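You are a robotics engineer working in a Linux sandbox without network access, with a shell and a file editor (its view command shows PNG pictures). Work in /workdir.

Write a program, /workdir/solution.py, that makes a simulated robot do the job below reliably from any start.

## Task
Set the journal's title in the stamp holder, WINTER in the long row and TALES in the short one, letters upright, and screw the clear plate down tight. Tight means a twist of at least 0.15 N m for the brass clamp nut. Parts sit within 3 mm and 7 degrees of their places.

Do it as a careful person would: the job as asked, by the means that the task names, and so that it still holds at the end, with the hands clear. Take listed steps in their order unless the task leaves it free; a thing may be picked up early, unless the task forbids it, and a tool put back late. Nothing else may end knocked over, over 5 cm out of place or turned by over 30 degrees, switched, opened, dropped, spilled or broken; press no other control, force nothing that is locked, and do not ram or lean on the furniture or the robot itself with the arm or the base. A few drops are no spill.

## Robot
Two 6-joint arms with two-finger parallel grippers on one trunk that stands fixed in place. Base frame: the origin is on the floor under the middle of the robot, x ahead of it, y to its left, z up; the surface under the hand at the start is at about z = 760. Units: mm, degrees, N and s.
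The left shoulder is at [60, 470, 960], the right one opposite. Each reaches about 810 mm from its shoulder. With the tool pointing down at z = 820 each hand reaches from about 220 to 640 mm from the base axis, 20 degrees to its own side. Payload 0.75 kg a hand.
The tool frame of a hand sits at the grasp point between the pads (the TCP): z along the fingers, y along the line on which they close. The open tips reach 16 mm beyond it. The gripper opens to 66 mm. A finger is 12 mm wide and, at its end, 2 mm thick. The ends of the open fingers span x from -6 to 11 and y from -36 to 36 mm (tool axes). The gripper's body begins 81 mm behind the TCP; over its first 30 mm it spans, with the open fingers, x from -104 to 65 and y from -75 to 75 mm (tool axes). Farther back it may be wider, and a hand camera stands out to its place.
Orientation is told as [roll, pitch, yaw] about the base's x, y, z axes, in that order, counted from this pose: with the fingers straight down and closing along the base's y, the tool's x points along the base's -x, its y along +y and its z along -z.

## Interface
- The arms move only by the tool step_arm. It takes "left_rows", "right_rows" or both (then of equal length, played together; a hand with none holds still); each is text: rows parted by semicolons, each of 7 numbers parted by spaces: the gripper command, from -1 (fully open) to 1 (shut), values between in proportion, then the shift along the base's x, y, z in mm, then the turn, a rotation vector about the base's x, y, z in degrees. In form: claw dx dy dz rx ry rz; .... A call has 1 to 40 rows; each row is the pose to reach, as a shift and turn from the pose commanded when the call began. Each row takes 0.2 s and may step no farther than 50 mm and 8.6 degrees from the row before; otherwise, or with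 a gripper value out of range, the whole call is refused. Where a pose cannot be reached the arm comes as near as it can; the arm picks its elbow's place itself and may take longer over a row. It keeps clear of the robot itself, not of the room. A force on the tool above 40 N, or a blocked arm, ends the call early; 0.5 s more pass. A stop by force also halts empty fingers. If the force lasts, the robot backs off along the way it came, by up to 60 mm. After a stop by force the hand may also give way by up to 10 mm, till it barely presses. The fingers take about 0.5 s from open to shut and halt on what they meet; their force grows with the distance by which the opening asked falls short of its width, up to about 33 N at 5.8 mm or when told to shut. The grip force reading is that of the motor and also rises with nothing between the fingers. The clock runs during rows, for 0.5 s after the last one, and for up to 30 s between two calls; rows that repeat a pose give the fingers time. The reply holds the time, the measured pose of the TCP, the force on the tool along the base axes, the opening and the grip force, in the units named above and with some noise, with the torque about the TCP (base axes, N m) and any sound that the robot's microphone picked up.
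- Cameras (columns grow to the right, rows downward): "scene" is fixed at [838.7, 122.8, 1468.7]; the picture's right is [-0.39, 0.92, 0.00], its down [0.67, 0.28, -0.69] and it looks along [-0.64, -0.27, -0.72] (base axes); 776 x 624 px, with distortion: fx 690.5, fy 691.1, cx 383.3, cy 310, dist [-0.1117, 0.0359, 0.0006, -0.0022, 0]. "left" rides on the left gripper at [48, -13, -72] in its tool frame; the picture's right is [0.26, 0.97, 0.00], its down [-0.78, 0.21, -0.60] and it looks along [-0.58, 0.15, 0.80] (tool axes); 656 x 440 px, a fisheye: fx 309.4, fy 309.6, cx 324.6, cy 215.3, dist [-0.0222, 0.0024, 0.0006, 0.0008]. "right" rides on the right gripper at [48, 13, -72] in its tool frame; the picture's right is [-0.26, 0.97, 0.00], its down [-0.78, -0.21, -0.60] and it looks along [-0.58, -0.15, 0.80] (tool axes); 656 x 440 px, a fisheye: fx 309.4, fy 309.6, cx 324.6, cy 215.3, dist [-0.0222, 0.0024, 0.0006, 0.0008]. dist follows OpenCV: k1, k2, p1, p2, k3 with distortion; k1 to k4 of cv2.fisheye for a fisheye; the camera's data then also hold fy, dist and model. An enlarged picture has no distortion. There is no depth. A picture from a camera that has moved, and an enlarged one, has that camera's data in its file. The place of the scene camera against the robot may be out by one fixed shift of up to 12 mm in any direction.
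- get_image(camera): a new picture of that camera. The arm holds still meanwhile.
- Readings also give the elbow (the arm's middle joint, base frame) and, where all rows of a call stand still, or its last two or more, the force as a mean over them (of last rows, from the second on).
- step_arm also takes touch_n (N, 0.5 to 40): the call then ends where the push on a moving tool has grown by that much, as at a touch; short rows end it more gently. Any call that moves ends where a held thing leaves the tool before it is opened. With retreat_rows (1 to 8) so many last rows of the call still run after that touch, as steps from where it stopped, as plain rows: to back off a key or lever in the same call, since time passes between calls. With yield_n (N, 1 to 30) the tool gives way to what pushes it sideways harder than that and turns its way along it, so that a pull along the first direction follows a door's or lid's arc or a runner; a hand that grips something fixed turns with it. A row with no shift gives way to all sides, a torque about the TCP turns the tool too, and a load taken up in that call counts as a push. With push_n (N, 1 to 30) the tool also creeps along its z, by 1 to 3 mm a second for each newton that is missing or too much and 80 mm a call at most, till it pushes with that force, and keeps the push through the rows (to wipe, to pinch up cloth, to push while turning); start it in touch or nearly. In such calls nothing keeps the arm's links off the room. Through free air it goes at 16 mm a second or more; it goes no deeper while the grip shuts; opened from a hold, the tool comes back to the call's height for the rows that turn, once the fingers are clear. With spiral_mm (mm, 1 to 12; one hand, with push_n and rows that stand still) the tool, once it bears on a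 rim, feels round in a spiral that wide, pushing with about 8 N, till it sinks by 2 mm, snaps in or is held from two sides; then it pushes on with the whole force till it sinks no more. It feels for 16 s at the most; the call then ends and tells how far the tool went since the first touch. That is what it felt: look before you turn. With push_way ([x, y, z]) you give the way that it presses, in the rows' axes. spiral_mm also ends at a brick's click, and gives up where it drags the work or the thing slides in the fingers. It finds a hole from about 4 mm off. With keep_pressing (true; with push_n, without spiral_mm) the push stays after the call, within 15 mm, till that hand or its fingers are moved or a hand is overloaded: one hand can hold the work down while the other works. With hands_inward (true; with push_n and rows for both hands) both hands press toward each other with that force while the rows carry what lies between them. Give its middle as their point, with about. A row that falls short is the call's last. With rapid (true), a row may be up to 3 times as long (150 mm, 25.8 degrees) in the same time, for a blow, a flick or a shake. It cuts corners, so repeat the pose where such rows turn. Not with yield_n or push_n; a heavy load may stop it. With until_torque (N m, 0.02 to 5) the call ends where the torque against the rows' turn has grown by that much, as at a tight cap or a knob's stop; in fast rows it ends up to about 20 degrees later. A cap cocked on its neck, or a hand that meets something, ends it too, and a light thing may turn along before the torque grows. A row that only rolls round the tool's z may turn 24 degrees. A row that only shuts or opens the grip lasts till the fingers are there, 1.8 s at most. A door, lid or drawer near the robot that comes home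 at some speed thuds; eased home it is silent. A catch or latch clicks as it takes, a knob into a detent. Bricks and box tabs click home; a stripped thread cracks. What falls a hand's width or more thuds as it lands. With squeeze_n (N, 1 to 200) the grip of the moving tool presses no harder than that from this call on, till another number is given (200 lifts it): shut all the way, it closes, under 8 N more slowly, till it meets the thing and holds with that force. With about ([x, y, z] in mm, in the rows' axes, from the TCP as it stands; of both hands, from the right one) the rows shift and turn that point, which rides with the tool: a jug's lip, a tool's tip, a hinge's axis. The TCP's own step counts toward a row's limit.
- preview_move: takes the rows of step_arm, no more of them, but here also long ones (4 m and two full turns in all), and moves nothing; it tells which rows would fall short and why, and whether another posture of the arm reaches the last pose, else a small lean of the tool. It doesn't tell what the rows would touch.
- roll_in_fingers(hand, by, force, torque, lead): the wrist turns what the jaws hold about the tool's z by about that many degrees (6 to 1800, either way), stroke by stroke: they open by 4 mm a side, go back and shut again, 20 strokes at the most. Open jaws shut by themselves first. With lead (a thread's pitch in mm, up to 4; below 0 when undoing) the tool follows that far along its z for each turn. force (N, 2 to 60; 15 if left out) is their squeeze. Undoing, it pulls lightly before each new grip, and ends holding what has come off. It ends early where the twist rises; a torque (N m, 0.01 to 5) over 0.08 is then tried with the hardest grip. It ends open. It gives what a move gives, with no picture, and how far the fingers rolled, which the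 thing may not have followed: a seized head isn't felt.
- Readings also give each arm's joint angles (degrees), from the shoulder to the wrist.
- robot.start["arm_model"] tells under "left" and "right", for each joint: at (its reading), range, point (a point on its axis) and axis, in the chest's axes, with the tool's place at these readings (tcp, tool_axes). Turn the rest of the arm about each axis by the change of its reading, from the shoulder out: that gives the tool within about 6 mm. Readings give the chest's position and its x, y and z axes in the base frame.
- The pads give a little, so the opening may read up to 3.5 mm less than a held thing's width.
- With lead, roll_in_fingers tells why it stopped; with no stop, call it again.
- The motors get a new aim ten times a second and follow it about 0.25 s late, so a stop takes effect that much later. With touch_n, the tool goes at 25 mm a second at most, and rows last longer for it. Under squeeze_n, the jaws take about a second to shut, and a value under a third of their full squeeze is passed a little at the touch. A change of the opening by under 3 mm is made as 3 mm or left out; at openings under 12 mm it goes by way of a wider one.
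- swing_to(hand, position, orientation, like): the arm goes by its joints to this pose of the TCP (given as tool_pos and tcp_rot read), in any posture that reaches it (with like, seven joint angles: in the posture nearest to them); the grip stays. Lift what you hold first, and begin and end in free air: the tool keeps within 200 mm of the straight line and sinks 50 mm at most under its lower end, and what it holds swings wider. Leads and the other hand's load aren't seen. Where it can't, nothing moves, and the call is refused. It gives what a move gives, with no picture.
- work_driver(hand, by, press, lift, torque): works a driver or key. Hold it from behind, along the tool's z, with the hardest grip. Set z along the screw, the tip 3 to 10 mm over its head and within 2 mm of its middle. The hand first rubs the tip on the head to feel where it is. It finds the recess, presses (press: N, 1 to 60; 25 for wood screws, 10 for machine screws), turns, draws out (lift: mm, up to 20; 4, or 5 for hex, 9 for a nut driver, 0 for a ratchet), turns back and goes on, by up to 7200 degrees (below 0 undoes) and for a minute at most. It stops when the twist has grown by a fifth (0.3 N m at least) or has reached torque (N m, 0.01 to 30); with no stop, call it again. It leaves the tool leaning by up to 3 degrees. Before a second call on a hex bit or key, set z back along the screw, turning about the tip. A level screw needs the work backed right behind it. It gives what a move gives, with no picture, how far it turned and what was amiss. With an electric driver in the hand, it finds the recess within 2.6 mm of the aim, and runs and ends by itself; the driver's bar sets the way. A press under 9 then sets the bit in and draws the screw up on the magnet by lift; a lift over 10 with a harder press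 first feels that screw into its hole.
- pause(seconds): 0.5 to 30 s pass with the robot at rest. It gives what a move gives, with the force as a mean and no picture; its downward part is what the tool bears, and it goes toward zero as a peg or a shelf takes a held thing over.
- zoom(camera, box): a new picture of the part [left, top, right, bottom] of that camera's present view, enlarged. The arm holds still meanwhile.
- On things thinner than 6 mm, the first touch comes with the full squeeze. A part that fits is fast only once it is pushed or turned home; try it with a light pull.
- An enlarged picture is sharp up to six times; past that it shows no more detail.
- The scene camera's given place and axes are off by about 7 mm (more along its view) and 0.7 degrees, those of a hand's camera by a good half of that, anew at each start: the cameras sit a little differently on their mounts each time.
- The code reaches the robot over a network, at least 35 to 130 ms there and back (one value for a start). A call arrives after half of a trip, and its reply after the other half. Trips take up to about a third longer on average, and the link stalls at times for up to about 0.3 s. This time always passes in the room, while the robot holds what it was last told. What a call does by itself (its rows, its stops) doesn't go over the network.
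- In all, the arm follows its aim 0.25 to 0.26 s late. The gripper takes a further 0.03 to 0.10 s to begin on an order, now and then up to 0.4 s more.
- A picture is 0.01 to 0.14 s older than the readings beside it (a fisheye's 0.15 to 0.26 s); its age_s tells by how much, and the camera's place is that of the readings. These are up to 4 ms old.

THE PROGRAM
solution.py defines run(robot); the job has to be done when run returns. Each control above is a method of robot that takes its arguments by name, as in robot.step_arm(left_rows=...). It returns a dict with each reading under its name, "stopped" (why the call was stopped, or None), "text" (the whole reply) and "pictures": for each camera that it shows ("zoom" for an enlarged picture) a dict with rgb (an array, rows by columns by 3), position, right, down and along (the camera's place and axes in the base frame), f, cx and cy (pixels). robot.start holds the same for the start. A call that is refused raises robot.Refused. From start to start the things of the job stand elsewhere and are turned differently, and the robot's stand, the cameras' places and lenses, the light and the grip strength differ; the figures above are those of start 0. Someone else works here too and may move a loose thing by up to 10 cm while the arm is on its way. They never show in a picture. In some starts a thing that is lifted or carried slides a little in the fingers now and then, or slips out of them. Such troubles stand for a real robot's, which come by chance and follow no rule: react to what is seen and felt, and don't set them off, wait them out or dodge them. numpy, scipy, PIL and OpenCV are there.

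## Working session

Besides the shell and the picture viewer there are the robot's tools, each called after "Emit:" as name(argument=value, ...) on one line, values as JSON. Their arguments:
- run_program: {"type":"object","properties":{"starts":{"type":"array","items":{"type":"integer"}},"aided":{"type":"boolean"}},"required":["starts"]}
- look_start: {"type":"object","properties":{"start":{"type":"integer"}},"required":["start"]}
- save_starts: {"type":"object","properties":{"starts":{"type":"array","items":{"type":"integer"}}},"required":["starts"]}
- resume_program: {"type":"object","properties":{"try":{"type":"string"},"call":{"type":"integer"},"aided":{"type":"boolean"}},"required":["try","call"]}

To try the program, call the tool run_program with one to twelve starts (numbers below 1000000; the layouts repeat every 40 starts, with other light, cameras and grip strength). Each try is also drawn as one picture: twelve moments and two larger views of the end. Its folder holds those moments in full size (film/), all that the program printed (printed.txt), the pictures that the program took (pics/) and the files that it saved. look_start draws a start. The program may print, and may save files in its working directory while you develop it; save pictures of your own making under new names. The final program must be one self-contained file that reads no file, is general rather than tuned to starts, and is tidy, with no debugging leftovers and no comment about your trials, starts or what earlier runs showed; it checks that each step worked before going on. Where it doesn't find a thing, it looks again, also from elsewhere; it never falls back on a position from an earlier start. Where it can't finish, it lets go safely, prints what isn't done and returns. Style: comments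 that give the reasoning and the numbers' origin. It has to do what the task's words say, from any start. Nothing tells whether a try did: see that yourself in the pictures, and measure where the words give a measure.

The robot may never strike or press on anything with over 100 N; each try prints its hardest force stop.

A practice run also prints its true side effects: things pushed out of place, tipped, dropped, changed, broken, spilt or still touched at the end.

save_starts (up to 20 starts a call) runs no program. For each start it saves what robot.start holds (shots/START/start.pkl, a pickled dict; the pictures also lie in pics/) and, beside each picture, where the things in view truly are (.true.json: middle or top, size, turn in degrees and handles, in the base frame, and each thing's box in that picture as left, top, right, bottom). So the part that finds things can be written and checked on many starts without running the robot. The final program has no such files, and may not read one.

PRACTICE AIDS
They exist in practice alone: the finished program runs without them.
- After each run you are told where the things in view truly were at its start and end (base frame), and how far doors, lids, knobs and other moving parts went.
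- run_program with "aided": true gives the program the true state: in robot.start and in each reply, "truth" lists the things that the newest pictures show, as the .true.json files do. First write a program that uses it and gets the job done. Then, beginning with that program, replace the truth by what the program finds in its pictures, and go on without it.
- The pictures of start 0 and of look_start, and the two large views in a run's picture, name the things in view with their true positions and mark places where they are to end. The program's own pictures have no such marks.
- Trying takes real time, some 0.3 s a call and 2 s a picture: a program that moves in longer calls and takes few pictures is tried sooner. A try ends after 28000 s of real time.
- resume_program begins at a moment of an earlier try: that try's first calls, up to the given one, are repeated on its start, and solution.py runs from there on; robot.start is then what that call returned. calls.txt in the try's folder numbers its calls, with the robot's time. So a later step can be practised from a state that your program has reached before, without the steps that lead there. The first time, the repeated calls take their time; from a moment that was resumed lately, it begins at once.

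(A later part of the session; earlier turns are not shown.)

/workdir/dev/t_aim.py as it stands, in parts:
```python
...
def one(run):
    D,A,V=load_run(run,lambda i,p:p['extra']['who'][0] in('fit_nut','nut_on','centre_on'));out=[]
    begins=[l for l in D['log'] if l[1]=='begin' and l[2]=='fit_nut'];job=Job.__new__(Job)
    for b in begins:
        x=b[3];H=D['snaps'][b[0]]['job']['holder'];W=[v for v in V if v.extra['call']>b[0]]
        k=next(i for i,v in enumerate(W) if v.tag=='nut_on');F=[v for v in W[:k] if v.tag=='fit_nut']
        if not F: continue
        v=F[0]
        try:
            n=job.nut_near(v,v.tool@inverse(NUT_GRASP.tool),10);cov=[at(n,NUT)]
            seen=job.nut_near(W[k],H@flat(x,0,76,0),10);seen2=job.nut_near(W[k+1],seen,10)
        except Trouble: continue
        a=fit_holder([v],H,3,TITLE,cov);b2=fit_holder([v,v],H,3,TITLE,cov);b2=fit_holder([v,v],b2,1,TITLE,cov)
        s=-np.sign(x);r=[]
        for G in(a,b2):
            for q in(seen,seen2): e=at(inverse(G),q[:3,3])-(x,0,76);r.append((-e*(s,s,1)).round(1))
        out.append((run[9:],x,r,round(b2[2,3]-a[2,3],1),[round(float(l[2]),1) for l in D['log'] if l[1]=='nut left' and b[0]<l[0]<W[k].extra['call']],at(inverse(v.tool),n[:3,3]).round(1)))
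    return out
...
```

```bash
cd /workdir/dev; sed -i "s/k=next(i for i,v in enumerate(W) if v.tag=='nut_on')/k=next((i for i,v in enumerate(W) if v.tag=='nut_on'),0)/" t_aim.py; OMP_NUM_THREADS=1 python3 t_aim.py
```

```text
161 75.0 [ 0.1  0.1 -1. ] [ 1.2  0.4 -0.5] [ 0.1  0.1 -1. ] [ 1.2  0.4 -0.5] 0.0 [5.1] [3.1 0.3 6.8]
161 -75.0 [ 0.3  0.5 -0.8] [ 0.8 -0.6 -0.4] [ 0.4  0.5 -0.4] [ 0.9 -0.6  0. ] 0.4 [6.0] [2.9 0.5 9.5]
162 75.0 [ 0.3 -0.1 -0.8] [ 0.8 -0.  -0.5] [ 0.3 -0.  -1.2] [ 0.8  0.1 -0.9] -0.4 [6.0] [3.9 0.2 6. ]
162 -75.0 [ 0.1 -0.3 -1.1] [ 0.8 -1.2 -0.8] [ 0.5 -0.4  0.3] [ 1.2 -1.3  0.6] 1.4 [6.4] [3.6 0.1 7.2]
164 75.0 [ 0.1  0.3 -0.1] [ 0.9  0.5 -0.2] [ 0.   0.4 -0.5] [ 0.8  0.6 -0.6] -0.4 [5.4] [4.2 0.1 6.5]
164 -75.0 [ 0.1  0.6 -0.3] [ 0.7  0.1 -0.2] [ 0.1  0.6 -0.5] [ 0.7  0.1 -0.4] -0.2 [6.3] [2.6 0.1 8.7]
166 75.0 [ 0.7  0.3 -0.5] [1.2 0.9 0.1] [ 0.5  0.4 -1.3] [ 1.   1.  -0.7] -0.8 [4.6] [ 2.8 -0.2  6.5]
166 -75.0 [ 0.2  1.5 -0.6] [ 1.  1. -0.] [ 0.   1.7 -1.4] [ 0.8  1.2 -0.8] -0.8 [4.0] [3.6 0.  6.1]
168 75.0 [ 0.2  0.  -0.1] [1.  0.7 0. ] [-0.1  0.  -0.9] [ 0.7  0.7 -0.8] -0.8 [4.9] [4.  0.2 7.1]
168 -75.0 [-0.1  0.3 -0.9] [ 0.8 -0.8 -1.1] [-0.2  0.5 -1.3] [ 0.7 -0.7 -1.5] -0.4 [6.2] [2.3 0.1 7.9]
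171 75.0 [-0.4 -0.5 -1.1] [ 0.6 -0.4 -0.3] [-0.1 -0.5  0.1] [ 0.9 -0.3  0.9] 1.2 [6.4] [4.1 0.2 5.7]
171 -75.0 [ 0.8 -0.3 -0.8] [ 1.3 -1.2 -0.5] [ 0.6 -0.3 -1.6] [ 1.1 -1.2 -1.3] -0.8 [6.1] [2.9 0.3 6.2]
172 75.0 [0.2 0.6 0.2] [0.5 0.8 0.2] [-0.1  0.7 -0.6] [ 0.2  0.9 -0.6] -0.8 [5.0] [3.8 0.1 6.8]
172 -75.0 [ 0.3  1.8 -1. ] [ 1.3  1.  -0.9] [ 0.1  1.7 -1.6] [ 1.1  1.  -1.5] -0.6 [4.2] [3.6 0.  5.4]
173 75.0 [ 0.1  0.5 -1.2] [ 1.4  1.1 -1. ] [ 0.5  0.6 -0. ] [1.8 1.2 0.2] 1.2 [3.8] [3.1 0.2 7.9]
173 -75.0 [ 0.4  0.7 -1.1] [ 0.8 -0.1 -0.4] [ 0.4  0.7 -1.3] [ 0.8 -0.1 -0.6] -0.2 [5.2] [3.  0.1 7.1]
174 75.0 [ 0.1  0.1 -0.5] [ 1.1  0.5 -0.6] [-0.  -0.  -0.7] [ 1.   0.4 -0.8] -0.2 [5.4] [2.8 0.2 6.9]
174 -75.0 [-0.6  1.7 -1.4] [ 0.3  0.5 -0.8] [-0.6  1.5 -1.2] [ 0.3  0.3 -0.6] 0.2 [10.7, 6.3] [2.2 0.2 6.7]
178 75.0 [ 0.8 -0.4  0.3] [ 1.3 -0.   0.3] [ 0.7 -0.3 -0.7] [ 1.2  0.1 -0.7] -1.0 [6.3] [4.4 0.2 7. ]
178 -75.0 [0.2 2.2 0.2] [0.8 1.9 0.3] [-0.   2.2 -0.4] [ 0.6  1.9 -0.3] -0.6 [5.2] [ 1.6 -0.   7.1]
180 75.0 [ 0.7 -1.4 -0.7] [ 1.5 -1.  -0.1] [ 0.7 -1.4 -0.5] [ 1.5 -1.   0.1] 0.2 [6.0] [4.4 0.2 7.7]
180 -75.0 [ 0.4  0.3 -1.4] [ 1.  -0.7 -0.5] [ 0.2  0.3 -2.2] [ 0.8 -0.7 -1.3] -0.8 [5.8] [3.  0.1 8.4]
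185 75.0 [ 0.3 -0.1 -0.6] [ 1.   0.6 -0.2] [0.6 0.2 0.4] [1.3 0.9 0.8] 1.0 [8.9] [3.8 0.2 7.4]
185 -75.0 [-0.1  1.  -0.6] [ 0.7 -0.3 -0.9] [-0.2  1.  -1. ] [ 0.6 -0.3 -1.3] -0.4 [6.3] [ 2.7 -0.   6.9]
[[ 0.22  0.39 -0.66]
 [ 0.95  0.15 -0.38]
 [ 0.18  0.42 -0.81]
 [ 0.92  0.19 -0.53]] [[0.33 0.8  0.48]
 [0.29 0.79 0.4 ]
 [0.33 0.78 0.63]
 [0.35 0.82 0.66]]
```

```bash
cd /workdir; cat > solution.py <<'EOF'
def run(robot):
    s=robot.start
    print({k:s[k] for k in s if k.startswith('right') and 'joint' not in k})
    robot.pause(seconds=0.5)
    r=robot.zoom(camera='right',box=[228,50,428,250])
    print([(t['name'],t['centre'],t.get('tilt')) for t in r.get('truth',[]) if 'nut' in t['name'] or 'holder' in t['name']])
EOF
```

```text
(no output)
```

Emit:
resume_program(try="037_start298", call=715, aided=true)

```text
start 298: the program ran to its end; ended at 1345 s after 2 calls; force stops 0; side effects: title nut1 is still touched; picture: runs/038_start298/film.png
truly, at the start (base frame, mm): letter a stamp middle [476.0, -15.0, 781.0], turned -108.0 degrees; letter e stamp middle [416.0, -15.0, 787.0], turned -90.0 degrees; letter e stamp middle [416.0, -49.0, 787.0], turned -90.0 degrees; letter i stamp middle [449.0, 67.0, 781.0], turned -31.0 degrees; letter l stamp middle [444.0, -43.0, 781.0], turned -177.0 degrees; letter n stamp middle [370.0, 53.0, 787.0], turned 93.0 degrees; letter r stamp middle [324.0, 53.0, 787.0], turned -90.0 degrees; letter s stamp middle [324.0, 19.0, 787.0], turned -90.0 degrees; letter t stamp middle [324.0, -15.0, 787.0], turned -90.0 degrees; letter t stamp middle [324.0, -49.0, 787.0], turned -90.0 degrees; letter w stamp middle [324.0, -83.0, 787.0], turned -90.0 degrees; clear clamp plate middle [386.0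, -470.0, 779.0], turned -94.0 degrees; brass clamp nut middle [314.0, -441.0, 775.0], turned 117.0 degrees; brass clamp nut middle [318.0, -501.0, 775.0], turned -94.0 degrees; letter d stamp middle [416.0, 19.0, 787.0], turned -90.0 degrees; letter o stamp middle [370.0, -49.0, 787.0], turned -90.0 degrees
truly, at the end (base frame, mm): letter a stamp middle [423.0, -223.0, 789.0], turned -90.0 degrees; letter e stamp middle [423.0, -258.0, 789.0], turned -89.0 degrees; letter e stamp middle [459.0, -267.0, 789.0], turned -89.0 degrees; letter i stamp middle [459.0, -215.0, 789.0], turned -89.0 degrees; letter l stamp middle [423.0, -241.0, 789.0], turned -90.0 degrees; letter n stamp middle [459.0, -232.0, 789.0], turned -90.0 degrees; letter r stamp middle [459.0, -284.0, 789.0], turned -90.0 degrees; letter s stamp middle [423.0, -275.0, 789.0], turned -90.0 degrees; letter t stamp middle [423.0, -206.0, 789.0], turned -89.0 degrees; letter t stamp middle [459.0, -249.0, 789.0], turned -89.0 degrees; letter w stamp middle [459.0, -198.0, 789.0], turned -90.0 degrees; clear clamp plate middle [441.0, -241.0, 813.0], turned 91.0 degrees; brass clamp nut middle [442.0, -317.0, 824.0], turned -52.0 degrees; brass clamp nut middle [441.0, -166.0, 834.0], turned -4.0 degrees; letter h stamp middle [416.0, -83.0, 787.0], turned -90.0 degrees; stamp holder middle [441.0, -241.0, 793.0], turned -89.0 degrees
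truly, parts that move: journal cover turns from 0 (shut) to 192 (open) degrees: -0 at the start, -0 to -0 on the way, -0 at the end; front leaf of the bethlehem card turns from 0 (shut) to 180 (open) degrees: -0 at the start, -0 to -0 on the way, -0 at the end
{'right_tool_pos': [440.8, -159.8, 844.9], 'right_tcp_rot': [-1.8, 1.0, 94.2], 'right_ft_force': [-7.2, -4.5, -1.5], 'right_torque': [0.06, -0.19, 0.04], 'right_gripper_width': 23.0, 'right_finger_force': 21.0, 'right_elbow': [226.9, -330.0, 1175.1]}
[('brass clamp nut', [442.0, -317.0, 824.0], 0), ('brass clamp nut', [441.0, -166.0, 834.0], 3), ('stamp holder', [441.0, -241.0, 793.0], 0)]
```

```bash
cd /workdir; ls; ls src dev; wc -l src/*.py; ls runs/038_start298 runs/038_start298/pics
```

```text
dev
pics
runs
shots
solution.py
src
start0
dev:
arm.pkl
base.py
build.py
e1.py
e10.py
e11.py
e2.py
e3.py
e4.py
e5.py
e6.py
e7.py
e8.py
e9.py
ed.py
f_job_old.py
final.py
full.py
g.pkl
glyph.pkl
h.py
h2.pkl
h3.pkl
h4.pkl
held.pkl
hold.pkl
kin0.py
lab.pkl
lab.py
lib.py
m0.png
m1.png
m2.png
m3.png
mont.py
names.py
p.png
p1.png
patch.pkl
plot.py
res.py
solution_036.py
solution_037.py
src_034
survey.py
t.py
t2.py
t3.py
t_a.py
t_a2.py
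t_aim.py
t_arm.py
t_b.py
t_bundle.py
t_c.py
t_c3.py
t_c4.py
t_c5.py
t_cal1.py
t_cal2.py
t_e.py
t_f1.py
t_f2.py
t_fr.py
t_g.py
t_glyph0.py
t_glyph1.py
t_h2.py
t_h3.py
t_h4.py
t_hc.py
t_hf.py
t_hl.py
t_holder.py
t_hr.py
t_id.py
t_id2.py
t_ih.py
t_ih2.py
t_ih3.py
t_lab.py
t_ly.py
t_n.py
t_pa.py
t_pl.py
t_plan.py
t_reg.py
t_scale.py
t_scat.py
t_st.py
t_tq.py
util.py
vis.py
zs.py

src:
a_base.py
b_view.py
c1_labels.py
c2_holder.py
c3_parts.py
d_arm.py
e_plan.py
f_job.py
   97 src/a_base.py
  236 src/b_view.py
  230 src/c1_labels.py
  129 src/c2_holder.py
  101 src/c3_parts.py
  388 src/d_arm.py
  146 src/e_plan.py
  618 src/f_job.py
 1945 total
runs/038_start298:
calls.txt
film
film.png
pics
printed.txt
solution.py

runs/038_start298/pics:
773_zoom.json
773_zoom.png
```

```bash
cd /workdir; grep -n "STUD_X" -r src; cat src/g*.py | head -400
```

```text
src/c2_holder.py:7:STUD_X = 75.0
src/c2_holder.py:12:STUDS = [corners((x - 3, x + 3), (-3, 3), (6, STUD_TOP)) for x in (-STUD_X, STUD_X)]
src/f_job.py:79:                     if min(apart(frame, self.holder @ pose((x, 0, 0))) for x in (-STUD_X, STUD_X)) > 12]
src/f_job.py:169:        stud = max((self.holder @ pose((x, 0, STUD_TOP)) for x in (-STUD_X, STUD_X)),
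src/f_job.py:561:        self.screw(STUD_X, spare=1.0)
src/f_job.py:562:        for x in (-STUD_X, STUD_X, -STUD_X):cat: 'src/g*.py': No such file or directory
```

```bash
cd /workdir; cp dev/solution_037.py solution.py; cat src/f_job.py
```

```text
# ---------------------------------------------------------------- the job

class Stamp:
    """A stamp as last seen; the letter of a lying one is not known."""

    def __init__(self, letter, frame):
        self.letter, self.frame = letter, frame

    def is_at(self, letter, goal):
        """In its pocket a stamp has no play to speak of; caught on the rim it is 14 mm too high."""
        period = 180 if letter in TURNABLE else 360
        return (self.letter == letter and apart(self.frame, goal) < 4.5
                and self.frame[2, 3] < goal[2, 3] + 7
                and abs(wrapped(yaw_of(self.frame) - yaw_of(goal), period)) < 6)

    def stands_in(self, holder):
        return self.letter is not None and within(*at(inverse(holder), self.frame[:3, 3])[:2], 62, 34)


def stamps_in(views):
    return [Stamp(*thing) for thing in merged([found for view in views for found in standing_stamps(view)], 14)]


class Job:
    """What is known of the things on the table, and the steps of the work."""

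    def __init__(self, robot):
        self.arms = self.left, self.right = Arm(robot, "left"), Arm(robot, "right")
        self.holder = self.rack = self.plate = self.table = self.working = None
        self.stamps, self.nuts, self.surveys = [], [], 0
        self.drawn = False                              # whether the holder has been drawn nearer
        self.covered = False                            # whether the plate is on the holder
        self.load = None                                # the grasp on what is held, and places for it
        self.seated = set()                             # the studs whose nut has met the plate
        self.twists = {}                                # the twist that each stud's nut has last borne

    # ------------------------------------------------------------ looking

    def use(self, arm):
        """The arms share the middle of the table, so the idle one keeps to its side."""
        if self.working not in (None, arm):
            self.working.park()
        self.working = arm
        return arm

    def look_at(self, arm, point, distance, heading, box=WIDE):
        """A view of a point, with the heading nearest to that one which can be reached."""
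        headings = heading + np.array([0, 30, -30, 60, -60, 90, -90, 120, -120, 150, -150, 180])
        tool = next(arm.vantages(np.asarray(point, float), distance, headings), None)
        if tool is None:
            return []
        self.use(arm).travel(tool)
        return [arm.look(box)]

    def scan(self):
        """Views of all the table within reach, from other places and sides each time."""
        views = []
        for arm in self.arms:
            arm.opening, side = WIDE_OPEN, np.sign(arm.shoulder[1])
            for row, x in enumerate((300, 420, 540)):
                line = np.arange(-560, 270, 160) + 80 * ((row + self.surveys) % 2)
                for y in line[(side * line > -100) & (line < 270)][::(-1) ** row]:
                    heading = 90 * abs((len(views) + self.surveys) % 6 - 3) - 135
                    views += self.look_at(arm, (x, y, TABLE + 30), 230, heading)
        self.surveys += 1
        return views

    def survey(self):
        """Takes stock of everything afresh."""
        views = self.scan()
        if self.table is None and calibrate(self.arms, views) > 1:
            raise Trouble("the hand cameras' pictures do not agree on the table")
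        self.table = open_table(views)
        self.find_stamps(views)
        spotted = spot_holder(views, (430, -170), 230)[0]
        self.find_holder(holder_under(self.stamps), self.holder, spotted, spotted @ flat(0, 0, 0, 180))
        self.plate = None if self.covered else find_plate(views)
        self.nuts = [frame for _, frame in merged([found for view in views for found in nuts_in(view)], 20)
                     if min(apart(frame, self.holder @ pose((x, 0, 0))) for x in (-STUD_X, STUD_X)) > 12]

    def find_stamps(self, views):
        self.stamps = stamps_in(views)
        frames = [stamp.frame for stamp in self.stamps]
        for _, frame in merged([found for view in views for found in lying_stamps(view, frames)], 10):
            self.stamps.append(Stamp(None, frame))
        # From this far heights are good to a few mm only, so take the nearest that can be.
        for stamp in self.stamps:
            height = stamp.frame[2, 3] - TABLE
            if stamp.letter or height < 12:
                stamp.frame = raised(stamp.frame, min(0, 48 - height) if stamp.letter else 7 - height)
        if self.rack is None and frames:
            self.rack = find_rack(views, frames)

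    def find_holder(self, *guesses):
        """Measures the holder from close by, and reads what is set in it."""
        for frame in (guess for guess in guesses if guess is not None):
            self.right.opening = WIDE_OPEN
            views = [view for heading in (0, 90, -90)
                     for view in self.look_at(self.right, at(frame, (0, 0, RAILS + 12)), 165, heading)]
            self.stamps = ([stamp for stamp in self.stamps if not stamp.stands_in(frame)]
                           + [stamp for stamp in stamps_in(views) if stamp.stands_in(frame)])
            title = self.title_in(frame)
            found = fit_holder(views, frame, 4, title if len(title) > BY_CHANCE else [], [])
            if found is not None:
                self.holder, self.covered = found, is_covered(views, found)
                return
        raise Trouble("the stamp holder was not found")

    def title_in(self, holder):
        """The part of the title that is set, if the holder has that pose."""
        return [(letter, x, y) for letter, x, y in TITLE
                if self.covered or any(apart(holder @ pose((x, y, 0)), stamp.frame) < 6
                                       for stamp in self.stamps if stamp.letter == letter)]

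    def follow_holder(self, views, covers=()):
        """Brings the holder's pose up to date, as it gives way a little to every touch."""
        found = fit_holder(views, self.holder, 3, self.title_in(self.holder), covers)
        if found is None:
            raise Trouble("the holder is not where it was")
        self.holder = found

    def obstacles(self, *others):
        """Everything known on the table, but for the things at those poses."""
        things = ([(stamp.frame, STAMP) for stamp in self.stamps] + [(nut, NUT) for nut in self.nuts]
                  + [(self.holder, part) for part in HOLDER] + [(self.rack, RACK), (self.plate, PLATE)])
        return Obstacles([at(frame, body) for frame, body in things
                          if frame is not None and not any(frame is other for other in others)])

    # ------------------------------------------------------------ handling

    def reach_down(self, arm, goal, depth):
        """Brings the open fingers down round a thing, whose top the tips pass by that depth."""
        arm.settle(raised(goal, depth + 8), tolerance=1.2)
        # A stretched arm may bounce as if it had met something, but seldom twice.
        if arm.lower(goal, 6) > 4 and arm.lower(goal, 3) > 4:
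            raise Trouble("the fingers met something on their way down")

    def grip_on(self, arm, frame, grasp, depth):
        arm.grip(grasp.opening)
        self.reach_down(arm, frame @ grasp.tool, depth)
        self.shut(arm, grasp)

    def shut(self, arm, grasp):
        arm.grip(0)
        # The pads give, so the opening reads up to 3.5 mm short.
        if not -3.5 < arm.width - grasp.width < 2:
            raise Trouble(f"the fingers shut to {arm.width:.0f} mm, not to {grasp.width:.0f}")

    def take(self, arm, frame, grasp, depth, rests):
        """Picks up a thing and returns its pose in the hand; rests are places for it in need."""
        self.grip_on(arm, frame, grasp, depth)
        along = at(inverse(arm.tool) @ frame @ grasp.tool, PINCH) - PINCH
        self.load = grasp, rests
        arm.glide((raised(arm.aim, 22), 4))
        return pose(along * (1, 0, 1)) @ inverse(grasp.tool)

    def let_go(self, arm, opening):
        arm.grip(opening)
        self.load = None
        arm.glide((raised(arm.aim, 18), 4), (raised(arm.aim, 36), 8))

    def draw_holder(self):
        """Draws the holder nearer by a stud if an upright hand can't work that stud's nut.

        The holder follows by about half the stud's way and turns by 0.4 degrees a mm,
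        so 50 mm keep it well inside the task's 5 cm and 30 degrees.
        """
        arm = self.right
        stud = max((self.holder @ pose((x, 0, STUD_TOP)) for x in (-STUD_X, STUD_X)),
                   key=lambda stud: length(stud[:3, 3] - arm.shoulder))
        inward = (arm.shoulder - stud[:3, 3]) * (1, 1, 0)
        if self.drawn or length(inward) < UPRIGHT_REACH + 5:
            return
        across = self.holder[:3, 1] * (self.holder[:3, 1] @ inward)
        way = pose(min(length(inward) - UPRIGHT_REACH, 50) * unit(inward + 0.5 * across))
        obstacles = self.obstacles(self.holder)
        swept = at(way @ self.holder, filled(HOLDER[0], 8))
        if any(Obstacles([at(stamp.frame, STAMP)]).gaps(swept).min() < 5
               for stamp in self.stamps if not stamp.stands_in(self.holder)):
            return
        choice = cheapest((sum(effort(arm, grasp, end, obstacles) for end in (stud, way @ stud)), grasp)
                          for grasp in STUD_GRASPS)
        if choice is None:
            raise Trouble("the holder is out of reach")
        grasp = choice[1]
        self.use(arm).travel(raised(stud @ grasp.tool, 40))
        self.grip_on(arm, stud, grasp, STUD_DEPTH)
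        self.drawn, self.holder = True, None
        arm.glide((way @ arm.aim, 2))
        self.let_go(arm, grasp.opening + 8)
        self.survey()

    # ------------------------------------------------------------ the letters

    def pockets(self):
        return [(letter, self.holder @ pose((x, y, TYPE_HIGH))) for letter, x, y in TITLE]

    def next_move(self):
        """The simplest move that brings the title on, as (stamp, move); None when it is set."""
        pockets = self.pockets()
        loose = [stamp for stamp in self.stamps if not any(stamp.is_at(*pocket) for pocket in pockets)]
        empty = [pocket for pocket in pockets if not any(stamp.is_at(*pocket) for stamp in self.stamps)]
        if not empty:
            return None
        wanted = [(stamp, goal) for letter, goal in empty for stamp in loose if stamp.letter == letter]

        def planner(stamp):
            return Planner(self.arms, self.obstacles(stamp.frame), self.table)

        def is_free(goal, stamp):
            return self.obstacles(stamp.frame, self.holder).gaps(at(goal, [(0, 0, -30)]))[0] > 7

        direct = ((stamp, planner(stamp).to_pocket(stamp.frame, goal))
                  for stamp, goal in wanted if is_free(goal, stamp))
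        # One that stands wrongly in the holder also goes by way of the table.
        indirect = ((stamp, planner(stamp).toward_pocket(stamp.frame, goal)) for stamp, goal in wanted
                    if not planner(stamp).to_pocket(stamp.frame, goal) or apart(stamp.frame, self.holder) < 70)
        unread = ((stamp, planner(stamp).stand_up(stamp.frame)) for stamp in loose if stamp.letter is None)
        for stamp, move in itertools.chain(direct, indirect, unread):
            if move:
                return stamp, move
        raise Trouble("no stamp was found, or could be reached, for " + " ".join(letter for letter, _ in empty))

    def sight(self, stamp, arm, near):
        """Brings up to date the pose of a stamp that should be near a pose.

        The hand looks from where it is, unless the stamp is lying, then from two other sides.
        """
        others = [other.frame for other in self.stamps if other is not stamp and other.letter]
        heading = yaw_of(arm.aim) + 180
        middle = middle_of(near) if is_lying(near) else near[:3, 3]
        for turned in (0, 120) if is_lying(near) else (None, 0, 120):
            views = ([arm.look(CLOSE)] if turned is None
                     else self.look_at(arm, middle, 160, heading + turned, CLOSE))
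            for view in views:
                for letter, frame, _ in lying_stamps(view, others) if is_lying(near) else standing_stamps(view):
                    if apart(frame, near) < 9:
                        stamp.letter, stamp.frame = letter, frame
                        return
        raise Trouble(f"a stamp ({stamp.letter or 'lying'}) is not where it should be")

    def move_stamp(self, stamp, arm, grasp, goal):
        """Makes a planned move, unless a close look speaks against it; returns whether it did."""
        letter, planned = stamp.letter, stamp.frame
        hover = raised(planned @ grasp.tool, 65 if is_lying(planned) else 42)
        self.use(arm).opening = 50
        arm.travel(hover)
        self.sight(stamp, arm, planned)
        if arm.aim is not hover:
            arm.travel(hover)
        if letter and letter in TURNABLE and abs(wrapped(yaw_of(stamp.frame) - yaw_of(planned))) > 90:
            stamp.frame = stamp.frame @ flat(0, 0, 0, 180)
        if (stamp.letter != letter or length(turn_of(planned[:3, :3].T @ stamp.frame[:3, :3])) > 8
                or any(stamp.is_at(*pocket) for pocket in self.pockets())):
            return False
        self.stamps.remove(stamp)
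        planner = Planner(self.arms, self.obstacles(), self.table)
        held = self.take(arm, stamp.frame, grasp, 13, planner.rests(not is_lying(planned)) + [stamp.frame])
        if apart(goal, self.holder) < 60:
            goal = self.insert(arm, held, inverse(self.holder) @ goal)
        else:
            self.set_down(arm, held, goal, not is_lying(goal))
        self.let_go(arm, grasp.opening)
        stamp.frame = goal
        self.stamps.append(stamp)
        if not is_lying(goal):
            self.sight(stamp, arm, goal)
        return True

    def in_hand(self, view, held):
        frame = held_stamp(view, view.tool @ held)
        if frame is None:
            raise Trouble("the stamp's label is not to be seen in the fingers")
        return inverse(view.tool) @ frame

    def set_down(self, arm, held, rest, labelled):
        """Puts the held thing on the table; a label on its top tells if it has slid in the fingers."""
        # A touch too high up may mean that it has slid since it was looked at.
        for _ in range(2):
            arm.travel(raised(rest @ inverse(held), 30))
            if labelled:
                # A hand that leans back sees the label too much aslant; touch has to do then.
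                with contextlib.suppress(Trouble):
                    held = self.in_hand(arm.look(CLOSE), held)
            goal = rest @ inverse(held)
            arm.glide((raised(goal, 22), 4), (raised(goal, 12), 4))
            if arm.lower(raised(goal, -10), 3) < 17:
                return
        raise Trouble("the hand or its load met something above the table")

    def insert(self, arm, held, place):
< truncated lines 292-309 >
...LOOR - 2.5:
                        arm.stir(radius)
                        left = arm.lower(goal)
                        NOTE("stir", radius, left)
                if left < 6:
                    return self.holder @ place
            arm.glide((raised(arm.aim, 20), 4))
        raise Trouble("a stamp does not go into its pocket")

    def set_letters(self):
        """Moves stamps till the title is set, and reads it over after the last move."""
        changed = False
        for _ in range(60):
            step = self.next_move()
            if step is not None:
                stamp, (_, arm, grasp, goal) = step
                changed |= self.move_stamp(stamp, arm, grasp, goal)
            elif changed:
                self.find_holder(self.holder)
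                changed = False
            else:
                return
        raise Trouble("the stamps do not stay where they are put")

    # ------------------------------------------------------------ the plate

    def plate_near(self, views, near):
        frame, share, count = fit(views, near, plate_edges, (4, 4, 4, 0.1, 0.1, 3), (6, 3, 1.5, 0.7))
        NOTE("plate", share, count, inverse(near) @ frame)
        if share < 0.55 or count < 40:
            raise Trouble("the clear plate is not where it should be")
        return frame

    def take_plate(self, place):
        """Picks the plate up so that it can be put in that place; returns its pose in the hand."""
        arm = self.right
        arm.opening = WIDE_OPEN
        if self.plate is None:
            raise Trouble("the clear plate was not found")
        views = [view for x in (-60, 60) for heading in (-90, 90)
                 for view in self.look_at(arm, at(self.plate, (x, 0, 0)), 150, heading)]
        self.plate = self.plate_near(views, self.plate)
        # The tips pass under the plate if it lies on its ribs; on the table they must stay higher.
        higher, obstacles = max(0, TABLE + 1 + PLATE_DEPTH - self.plate[2, 3]), self.obstacles(self.plate)
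        choice = cheapest((effort(arm, grasp, raised(plate, higher + 3), obstacles)
                           + effort(arm, grasp, place, Obstacles([])), grasp, plate)
                          for grasp in PLATE_GRASPS for plate in (self.plate, self.plate @ flat(0, 0, 0, 180)))
        if choice is None:
            raise Trouble("the clear plate is out of reach")
        _, grasp, plate = choice
        arm.opening = grasp.opening
        arm.travel(raised(plate @ grasp.tool, 45))
        self.plate_near([arm.look(BEHIND)], plate)
        self.plate = None
        gripped = raised(plate, higher)
        return self.take(arm, gripped, grasp, PLATE_DEPTH, [gripped]) @ pose((0, 0, -higher))

    def lay_plate(self):
        arm, place = self.right, pose((0, 0, PLATE_HIGH))
        held = self.take_plate(self.holder @ place)
        for _ in range(3):
            arm.travel(raised(self.holder @ place @ inverse(held), 40))
            view = arm.look(BEHIND)
            # If it is not to be seen, touch has to tell whether it has slid in the fingers.
            seen = held_plate(view, view.tool @ held)
            held = held if seen is None else inverse(view.tool) @ seen
            self.follow_holder([arm.look(WIDE)])
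            goal = self.holder @ place @ inverse(held)
            # The studs stand 17.5 mm over the stamps, and the plate's holes leave 2 mm round them.
            arm.settle(raised(goal, 27), held[:3, 3], 0.7, 0.3)
            left = arm.lower(goal)
            for radius in (2, 3.5):
                if left > 3:
                    arm.stir(radius)
                    left = arm.lower(goal)
            NOTE("plate left", left)
            # With one end on a stud it would be 7 mm too high.
            if left < 6:
                break
            arm.glide((raised(arm.aim, 20), 4))
        else:
            raise Trouble("the clear plate does not go over the studs")
        self.let_go(arm, WIDE_OPEN)
        self.find_holder(self.holder)
        if not self.covered:
            raise Trouble("the clear plate is not on the holder")

    # ------------------------------------------------------------ the nuts

    def nut_near(self, view, near, reach=6):
        """The nut that a view shows near a pose; it is given the same turn."""
        view = view.unmasked()
        fits = [fit([view], guess, nut_edges, (6, 6, 8, 0.1, 0.1, 0.1), (4, 2, 1, 0.6))
                for guess in [near] + [frame for _, frame, _ in nuts_in(view)]]
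        for frame, share, _ in sorted(fits, key=lambda result: -result[1]):
            if share > 0.55 and length(frame[:3, 3] - near[:3, 3]) < reach:
                NOTE("nut", share, frame[:3, 3] - near[:3, 3])
                return pose(frame[:3, 3], near[:3, :3])
        raise Trouble("a nut is not where it should be")

    def over_stud(self, x):
        """The place of a nut that is down on its stud, turned so that the hand's camera sees the title."""
        places = [self.holder @ flat(x, 0, NUT_HIGH, 90 - 90 * np.sign(x) + yaw)
                  for yaw in (0, 30, -30, 60, -60)]
        place = next((place for place in places if self.right.reaches(place @ NUT_GRASP.tool)), None)
        if place is None:
            raise Trouble("a stud is out of reach")
        return place

    def take_nut(self, arm, nut, frame, grasp, depth):
        """Picks up a loose nut, taken as turned like that frame; returns its pose in the hand."""
        self.use(arm).opening = 50
        arm.travel(raised(frame @ grasp.tool, 36))
        frame = self.nut_near(arm.look(CLOSE), frame, 15)
        self.nuts = [other for other in self.nuts if other is not nut]
        return self.take(arm, frame, grasp, depth, [frame])

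    def nearest_nut(self):
        """The loose nut that is easiest for the right hand upright, as (cost, nut, its pose turned to suit)."""
        options = []
        for nut, yaw in itertools.product(self.nuts, range(-180, 180, 30)):
            turned = flat(*nut[:3, 3], yaw)
            cost = effort(self.right, NUT_GRASP, turned, self.obstacles(nut)) + 0.01 * abs(yaw)
            options.append((cost, nut, turned))
        return cheapest(options)

    def fetch_nut(self):
        """Brings a nut that only the left hand or a leaning one can reach to a spot nearer by."""
        for nut in self.nuts:
            move = Planner(self.arms, self.obstacles(nut), self.table).fetch_nut(nut)
            if move:
                _, arm, grasp, rest = move
                self.set_down(arm, self.take_nut(arm, nut, nut, grasp, FETCHING_DEPTH), rest, False)
                self.let_go(arm, grasp.opening)
                self.nuts.append(rest)
                return

    def fit_nut(self, x):
        """Puts a loose nut on the stud at x."""
        if self.nearest_nut() is None:
            self.fetch_nut()
        choice, arm = self.nearest_nut(), self.right
        if choice is None:
            raise Trouble("no nut was found, or could be reached")
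        held = self.take_nut(arm, *choice[1:], NUT_GRASP, NUT_DEPTH)
        for _ in range(3):
            # A little inward of the stud more of the title is in view.
            inward = pose(-0.4 * x * self.holder[:3, 0])
            arm.travel(raised(inward @ self.over_stud(x) @ inverse(held), 45))
            view = arm.look(WIDE)
            held = inverse(view.tool) @ self.nut_near(view, view.tool @ held, 10)
            self.follow_holder([view], [at(view.tool @ held, NUT)])
            goal = self.over_stud(x) @ inverse(held)
            arm.travel(raised(goal, 45))
            arm.settle(raised(goal, 20), held[:3, 3], 0.7)
            # The nut comes to rest on the thread 6.3 mm over its place, on the stud's tip at 11.5.
            left = arm.lower(raised(goal, 3.5), 3) + 3.5
            if left > 9:
                arm.stir(2)
                left = arm.lower(raised(goal, 3.5), 3) + 3.5
            NOTE("nut left", left)
            if left < 9:
                self.let_go(arm, NUT_GRASP.opening + 8)
                return
            arm.glide((raised(arm.aim, 20), 4))
        raise Trouble("a nut does not go onto its stud")

    def centre_on(self, nut, x):
        """Winds the hand back for a stroke and centres it on the nut at stud x; returns the nut's pose."""
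        arm = self.right
        arm.grip(NUT_GRASP.opening + 12)
        arm.twist(-STROKE / 2, 20)
        nut = self.nut_near(arm.look(CLOSE), flat(*nut[:3, 3], yaw_of(arm.aim) + 180))
        # Each stroke drags this end of the holder by a millimetre, round a point near the other.
        dx, dy, _ = (nut[:3, 3] - at(self.holder, (-0.65 * x, 0, 0))) * np.sign(x)
        self.holder = flat(*nut[:2, 3], self.holder[2, 3], angle_of(dy, dx)) @ pose((-x, 0, 0))
        goal = nut @ NUT_GRASP.tool
        arm.renew_command()
        arm.settle(goal, PINCH, 0.8, 5)
        arm.lower(raised(goal, 0.5), 2)
        return nut

    def stroke(self, x, angle, gap):
        """Turns the nut at x on by up to that angle; returns the angle turned, and whether it is tight."""
        arm = self.right
        self.shut(arm, NUT_GRASP)
        if gap > 4.5:
            # A light push, so that the thread takes. A stretched arm floats up by as much
            # as 7 mm while it circles, which would lift a loose nut off.
            arm.glide((raised(arm.aim, -3 - 0.4 * arm.stretch(arm.aim)), 4))
        # The fingers slip at 0.011 N m for each newton of their grip, which is 20 N or more.
        aim = np.clip(0.009 * arm.reply["right_finger_force"], TIGHT + 0.05, TIGHT + 0.1)
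        turned, tight, twists, narrowest, start = 0, False, [], arm.width, arm.tool @ pose(PINCH)
        while turned < angle and not tight:
            # A free nut takes up to 0.1 N m; on the plate that grows by up to 0.004 a degree.
            step = min(105 if gap > 3 else 5 if x in self.seated else 20, angle - turned)
            arm.roll(step)
            turned, narrowest = turned + step, min(narrowest, arm.width)
            twists.append(arm.torque)
            if arm.torque > 0.115 and gap <= 3:
                self.seated.add(x)
            # Single readings scatter by 0.03 N m, so three are averaged. One will do if the
            # fingers then slip: the corners of the nut's twelve facets push them 0.8 mm apart.
            slipped = arm.width > narrowest + 0.5 and max(twists[-4:]) > TIGHT + 0.025
            self.twists[x] = max(twists[-4:]) if slipped else sum(twists[-3:]) / 3
            tight = slipped or self.twists[x] > aim
            # Fingers that slip also roll off sideways, and would drag the holder along.
            if apart(arm.tool @ pose(PINCH), start) > (3 if x in self.seated else 4.5):
                break
        NOTE("stroke", turned, max(twists), aim, apart(arm.tool @ pose(PINCH), start), slipped, tight, twists)
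        arm.twist(arm.joints[5], 8)
        return turned, tight

    def nut_on(self, x):
        """Looks at the stud at x; returns the pose of the nut on it, or None."""
        arm = self.use(self.right)
        arm.opening = 50
        arm.travel(raised(self.over_stud(x) @ NUT_GRASP.tool, 40))
        with contextlib.suppress(Trouble):
            return self.nut_near(arm.look(CLOSE), raised(self.over_stud(x), 3), 10)
        return None

    def screw(self, x, spare=None):
        """Screws a nut down at x: tight, or till a spare gap is left under it."""
        arm, nut = self.right, self.nut_on(x)
        if nut is None:
            self.fit_nut(x)
            nut = self.nut_on(x)
        if nut is None:
            raise Trouble("a nut did not stay on its stud")
        arm.grip(NUT_GRASP.opening)
        self.reach_down(arm, nut @ NUT_GRASP.tool, NUT_DEPTH)
        for _ in range(18):
            nut = self.centre_on(nut, x)
            gap = nut[2, 3] - self.holder[2, 3] - NUT_HIGH
            NOTE("gap", gap)
            if spare is not None and gap < spare + 0.25:
                break
            angle = STROKE if spare is None else min(STROKE, 360 * (gap - spare) / LEAD)
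            turned, tight = self.stroke(x, angle, gap)
            nut = raised(nut, -LEAD * turned / 360)
            if tight and gap - LEAD * turned / 360 > 3:
                raise Trouble("a nut is stiff before it is down on the plate")
            if tight:
                break
        else:
            raise Trouble("a nut does not get tight")
        self.let_go(arm, NUT_GRASP.opening + 8)

    def clamp(self):
        """The studs stand beyond the stamps, so one nut alone would tip the plate: the first
        stops just short of it. Then both are tightened, and the other is tried once more."""
        self.screw(STUD_X, spare=1.0)
        for x in (-STUD_X, STUD_X, -STUD_X):
            self.screw(x)

    # ------------------------------------------------------------ the whole

    def withdraw(self):
        """Puts down what is in the hand, and takes the hand up out of the way."""
        arm = self.working
        if self.load is not None and arm.width > 8:
            grasp, rests = self.load
            goal = min(rests, key=lambda rest: effort(arm, grasp, rest, self.obstacles())) @ grasp.tool
            arm.travel(raised(goal, 30))
            arm.lower(raised(goal, -10), 3)
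        self.let_go(arm, min(arm.width + 9, WIDE_OPEN))
        arm.travel(overhead(arm.aim))

    def attempt(self):
        """Takes stock and does what is left to do."""
        for arm in self.arms:
            if arm.command is None:
                self.use(arm).anchor()
        self.survey()
        if not self.covered:
            self.draw_holder()
            self.set_letters()
            # Again, in case a stamp stood in its way.
            self.draw_holder()
            self.lay_plate()
        self.clamp()

    def left_to_do(self):
        if self.covered:
            return "screwing the plate down tight"
        placed = [] if self.holder is None else self.title_in(self.holder)
        letters = [f"setting {place[0]}" for place in TITLE if place not in placed]
        return ", ".join(letters + ["laying the plate on", "screwing it down"])


def run(robot):
    job, troubles, done = Job(robot), [], False
    # After a trouble the job is taken up from a fresh look, unless that has stopped helping.
    while not done and len(troubles) < 16 and not (len(troubles) > 3 and len(set(troubles[-4:])) == 1):
        try:
            job.attempt()
            done = True
        except (Trouble, robot.Refused) as trouble:
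            print(f"Trouble: {trouble}.")
            NOTE("trouble", str(trouble))
            troubles.append(str(trouble))
            with contextlib.suppress(Trouble, robot.Refused):
                job.withdraw()
    with contextlib.suppress(Trouble, robot.Refused):
        job.working.park()
    if done:
        print("The title is set, and clamped with {:.2f} and {:.2f} N m.".format(*job.twists.values()))
    else:
        print(f"Not done: {job.left_to_do()}.")
```

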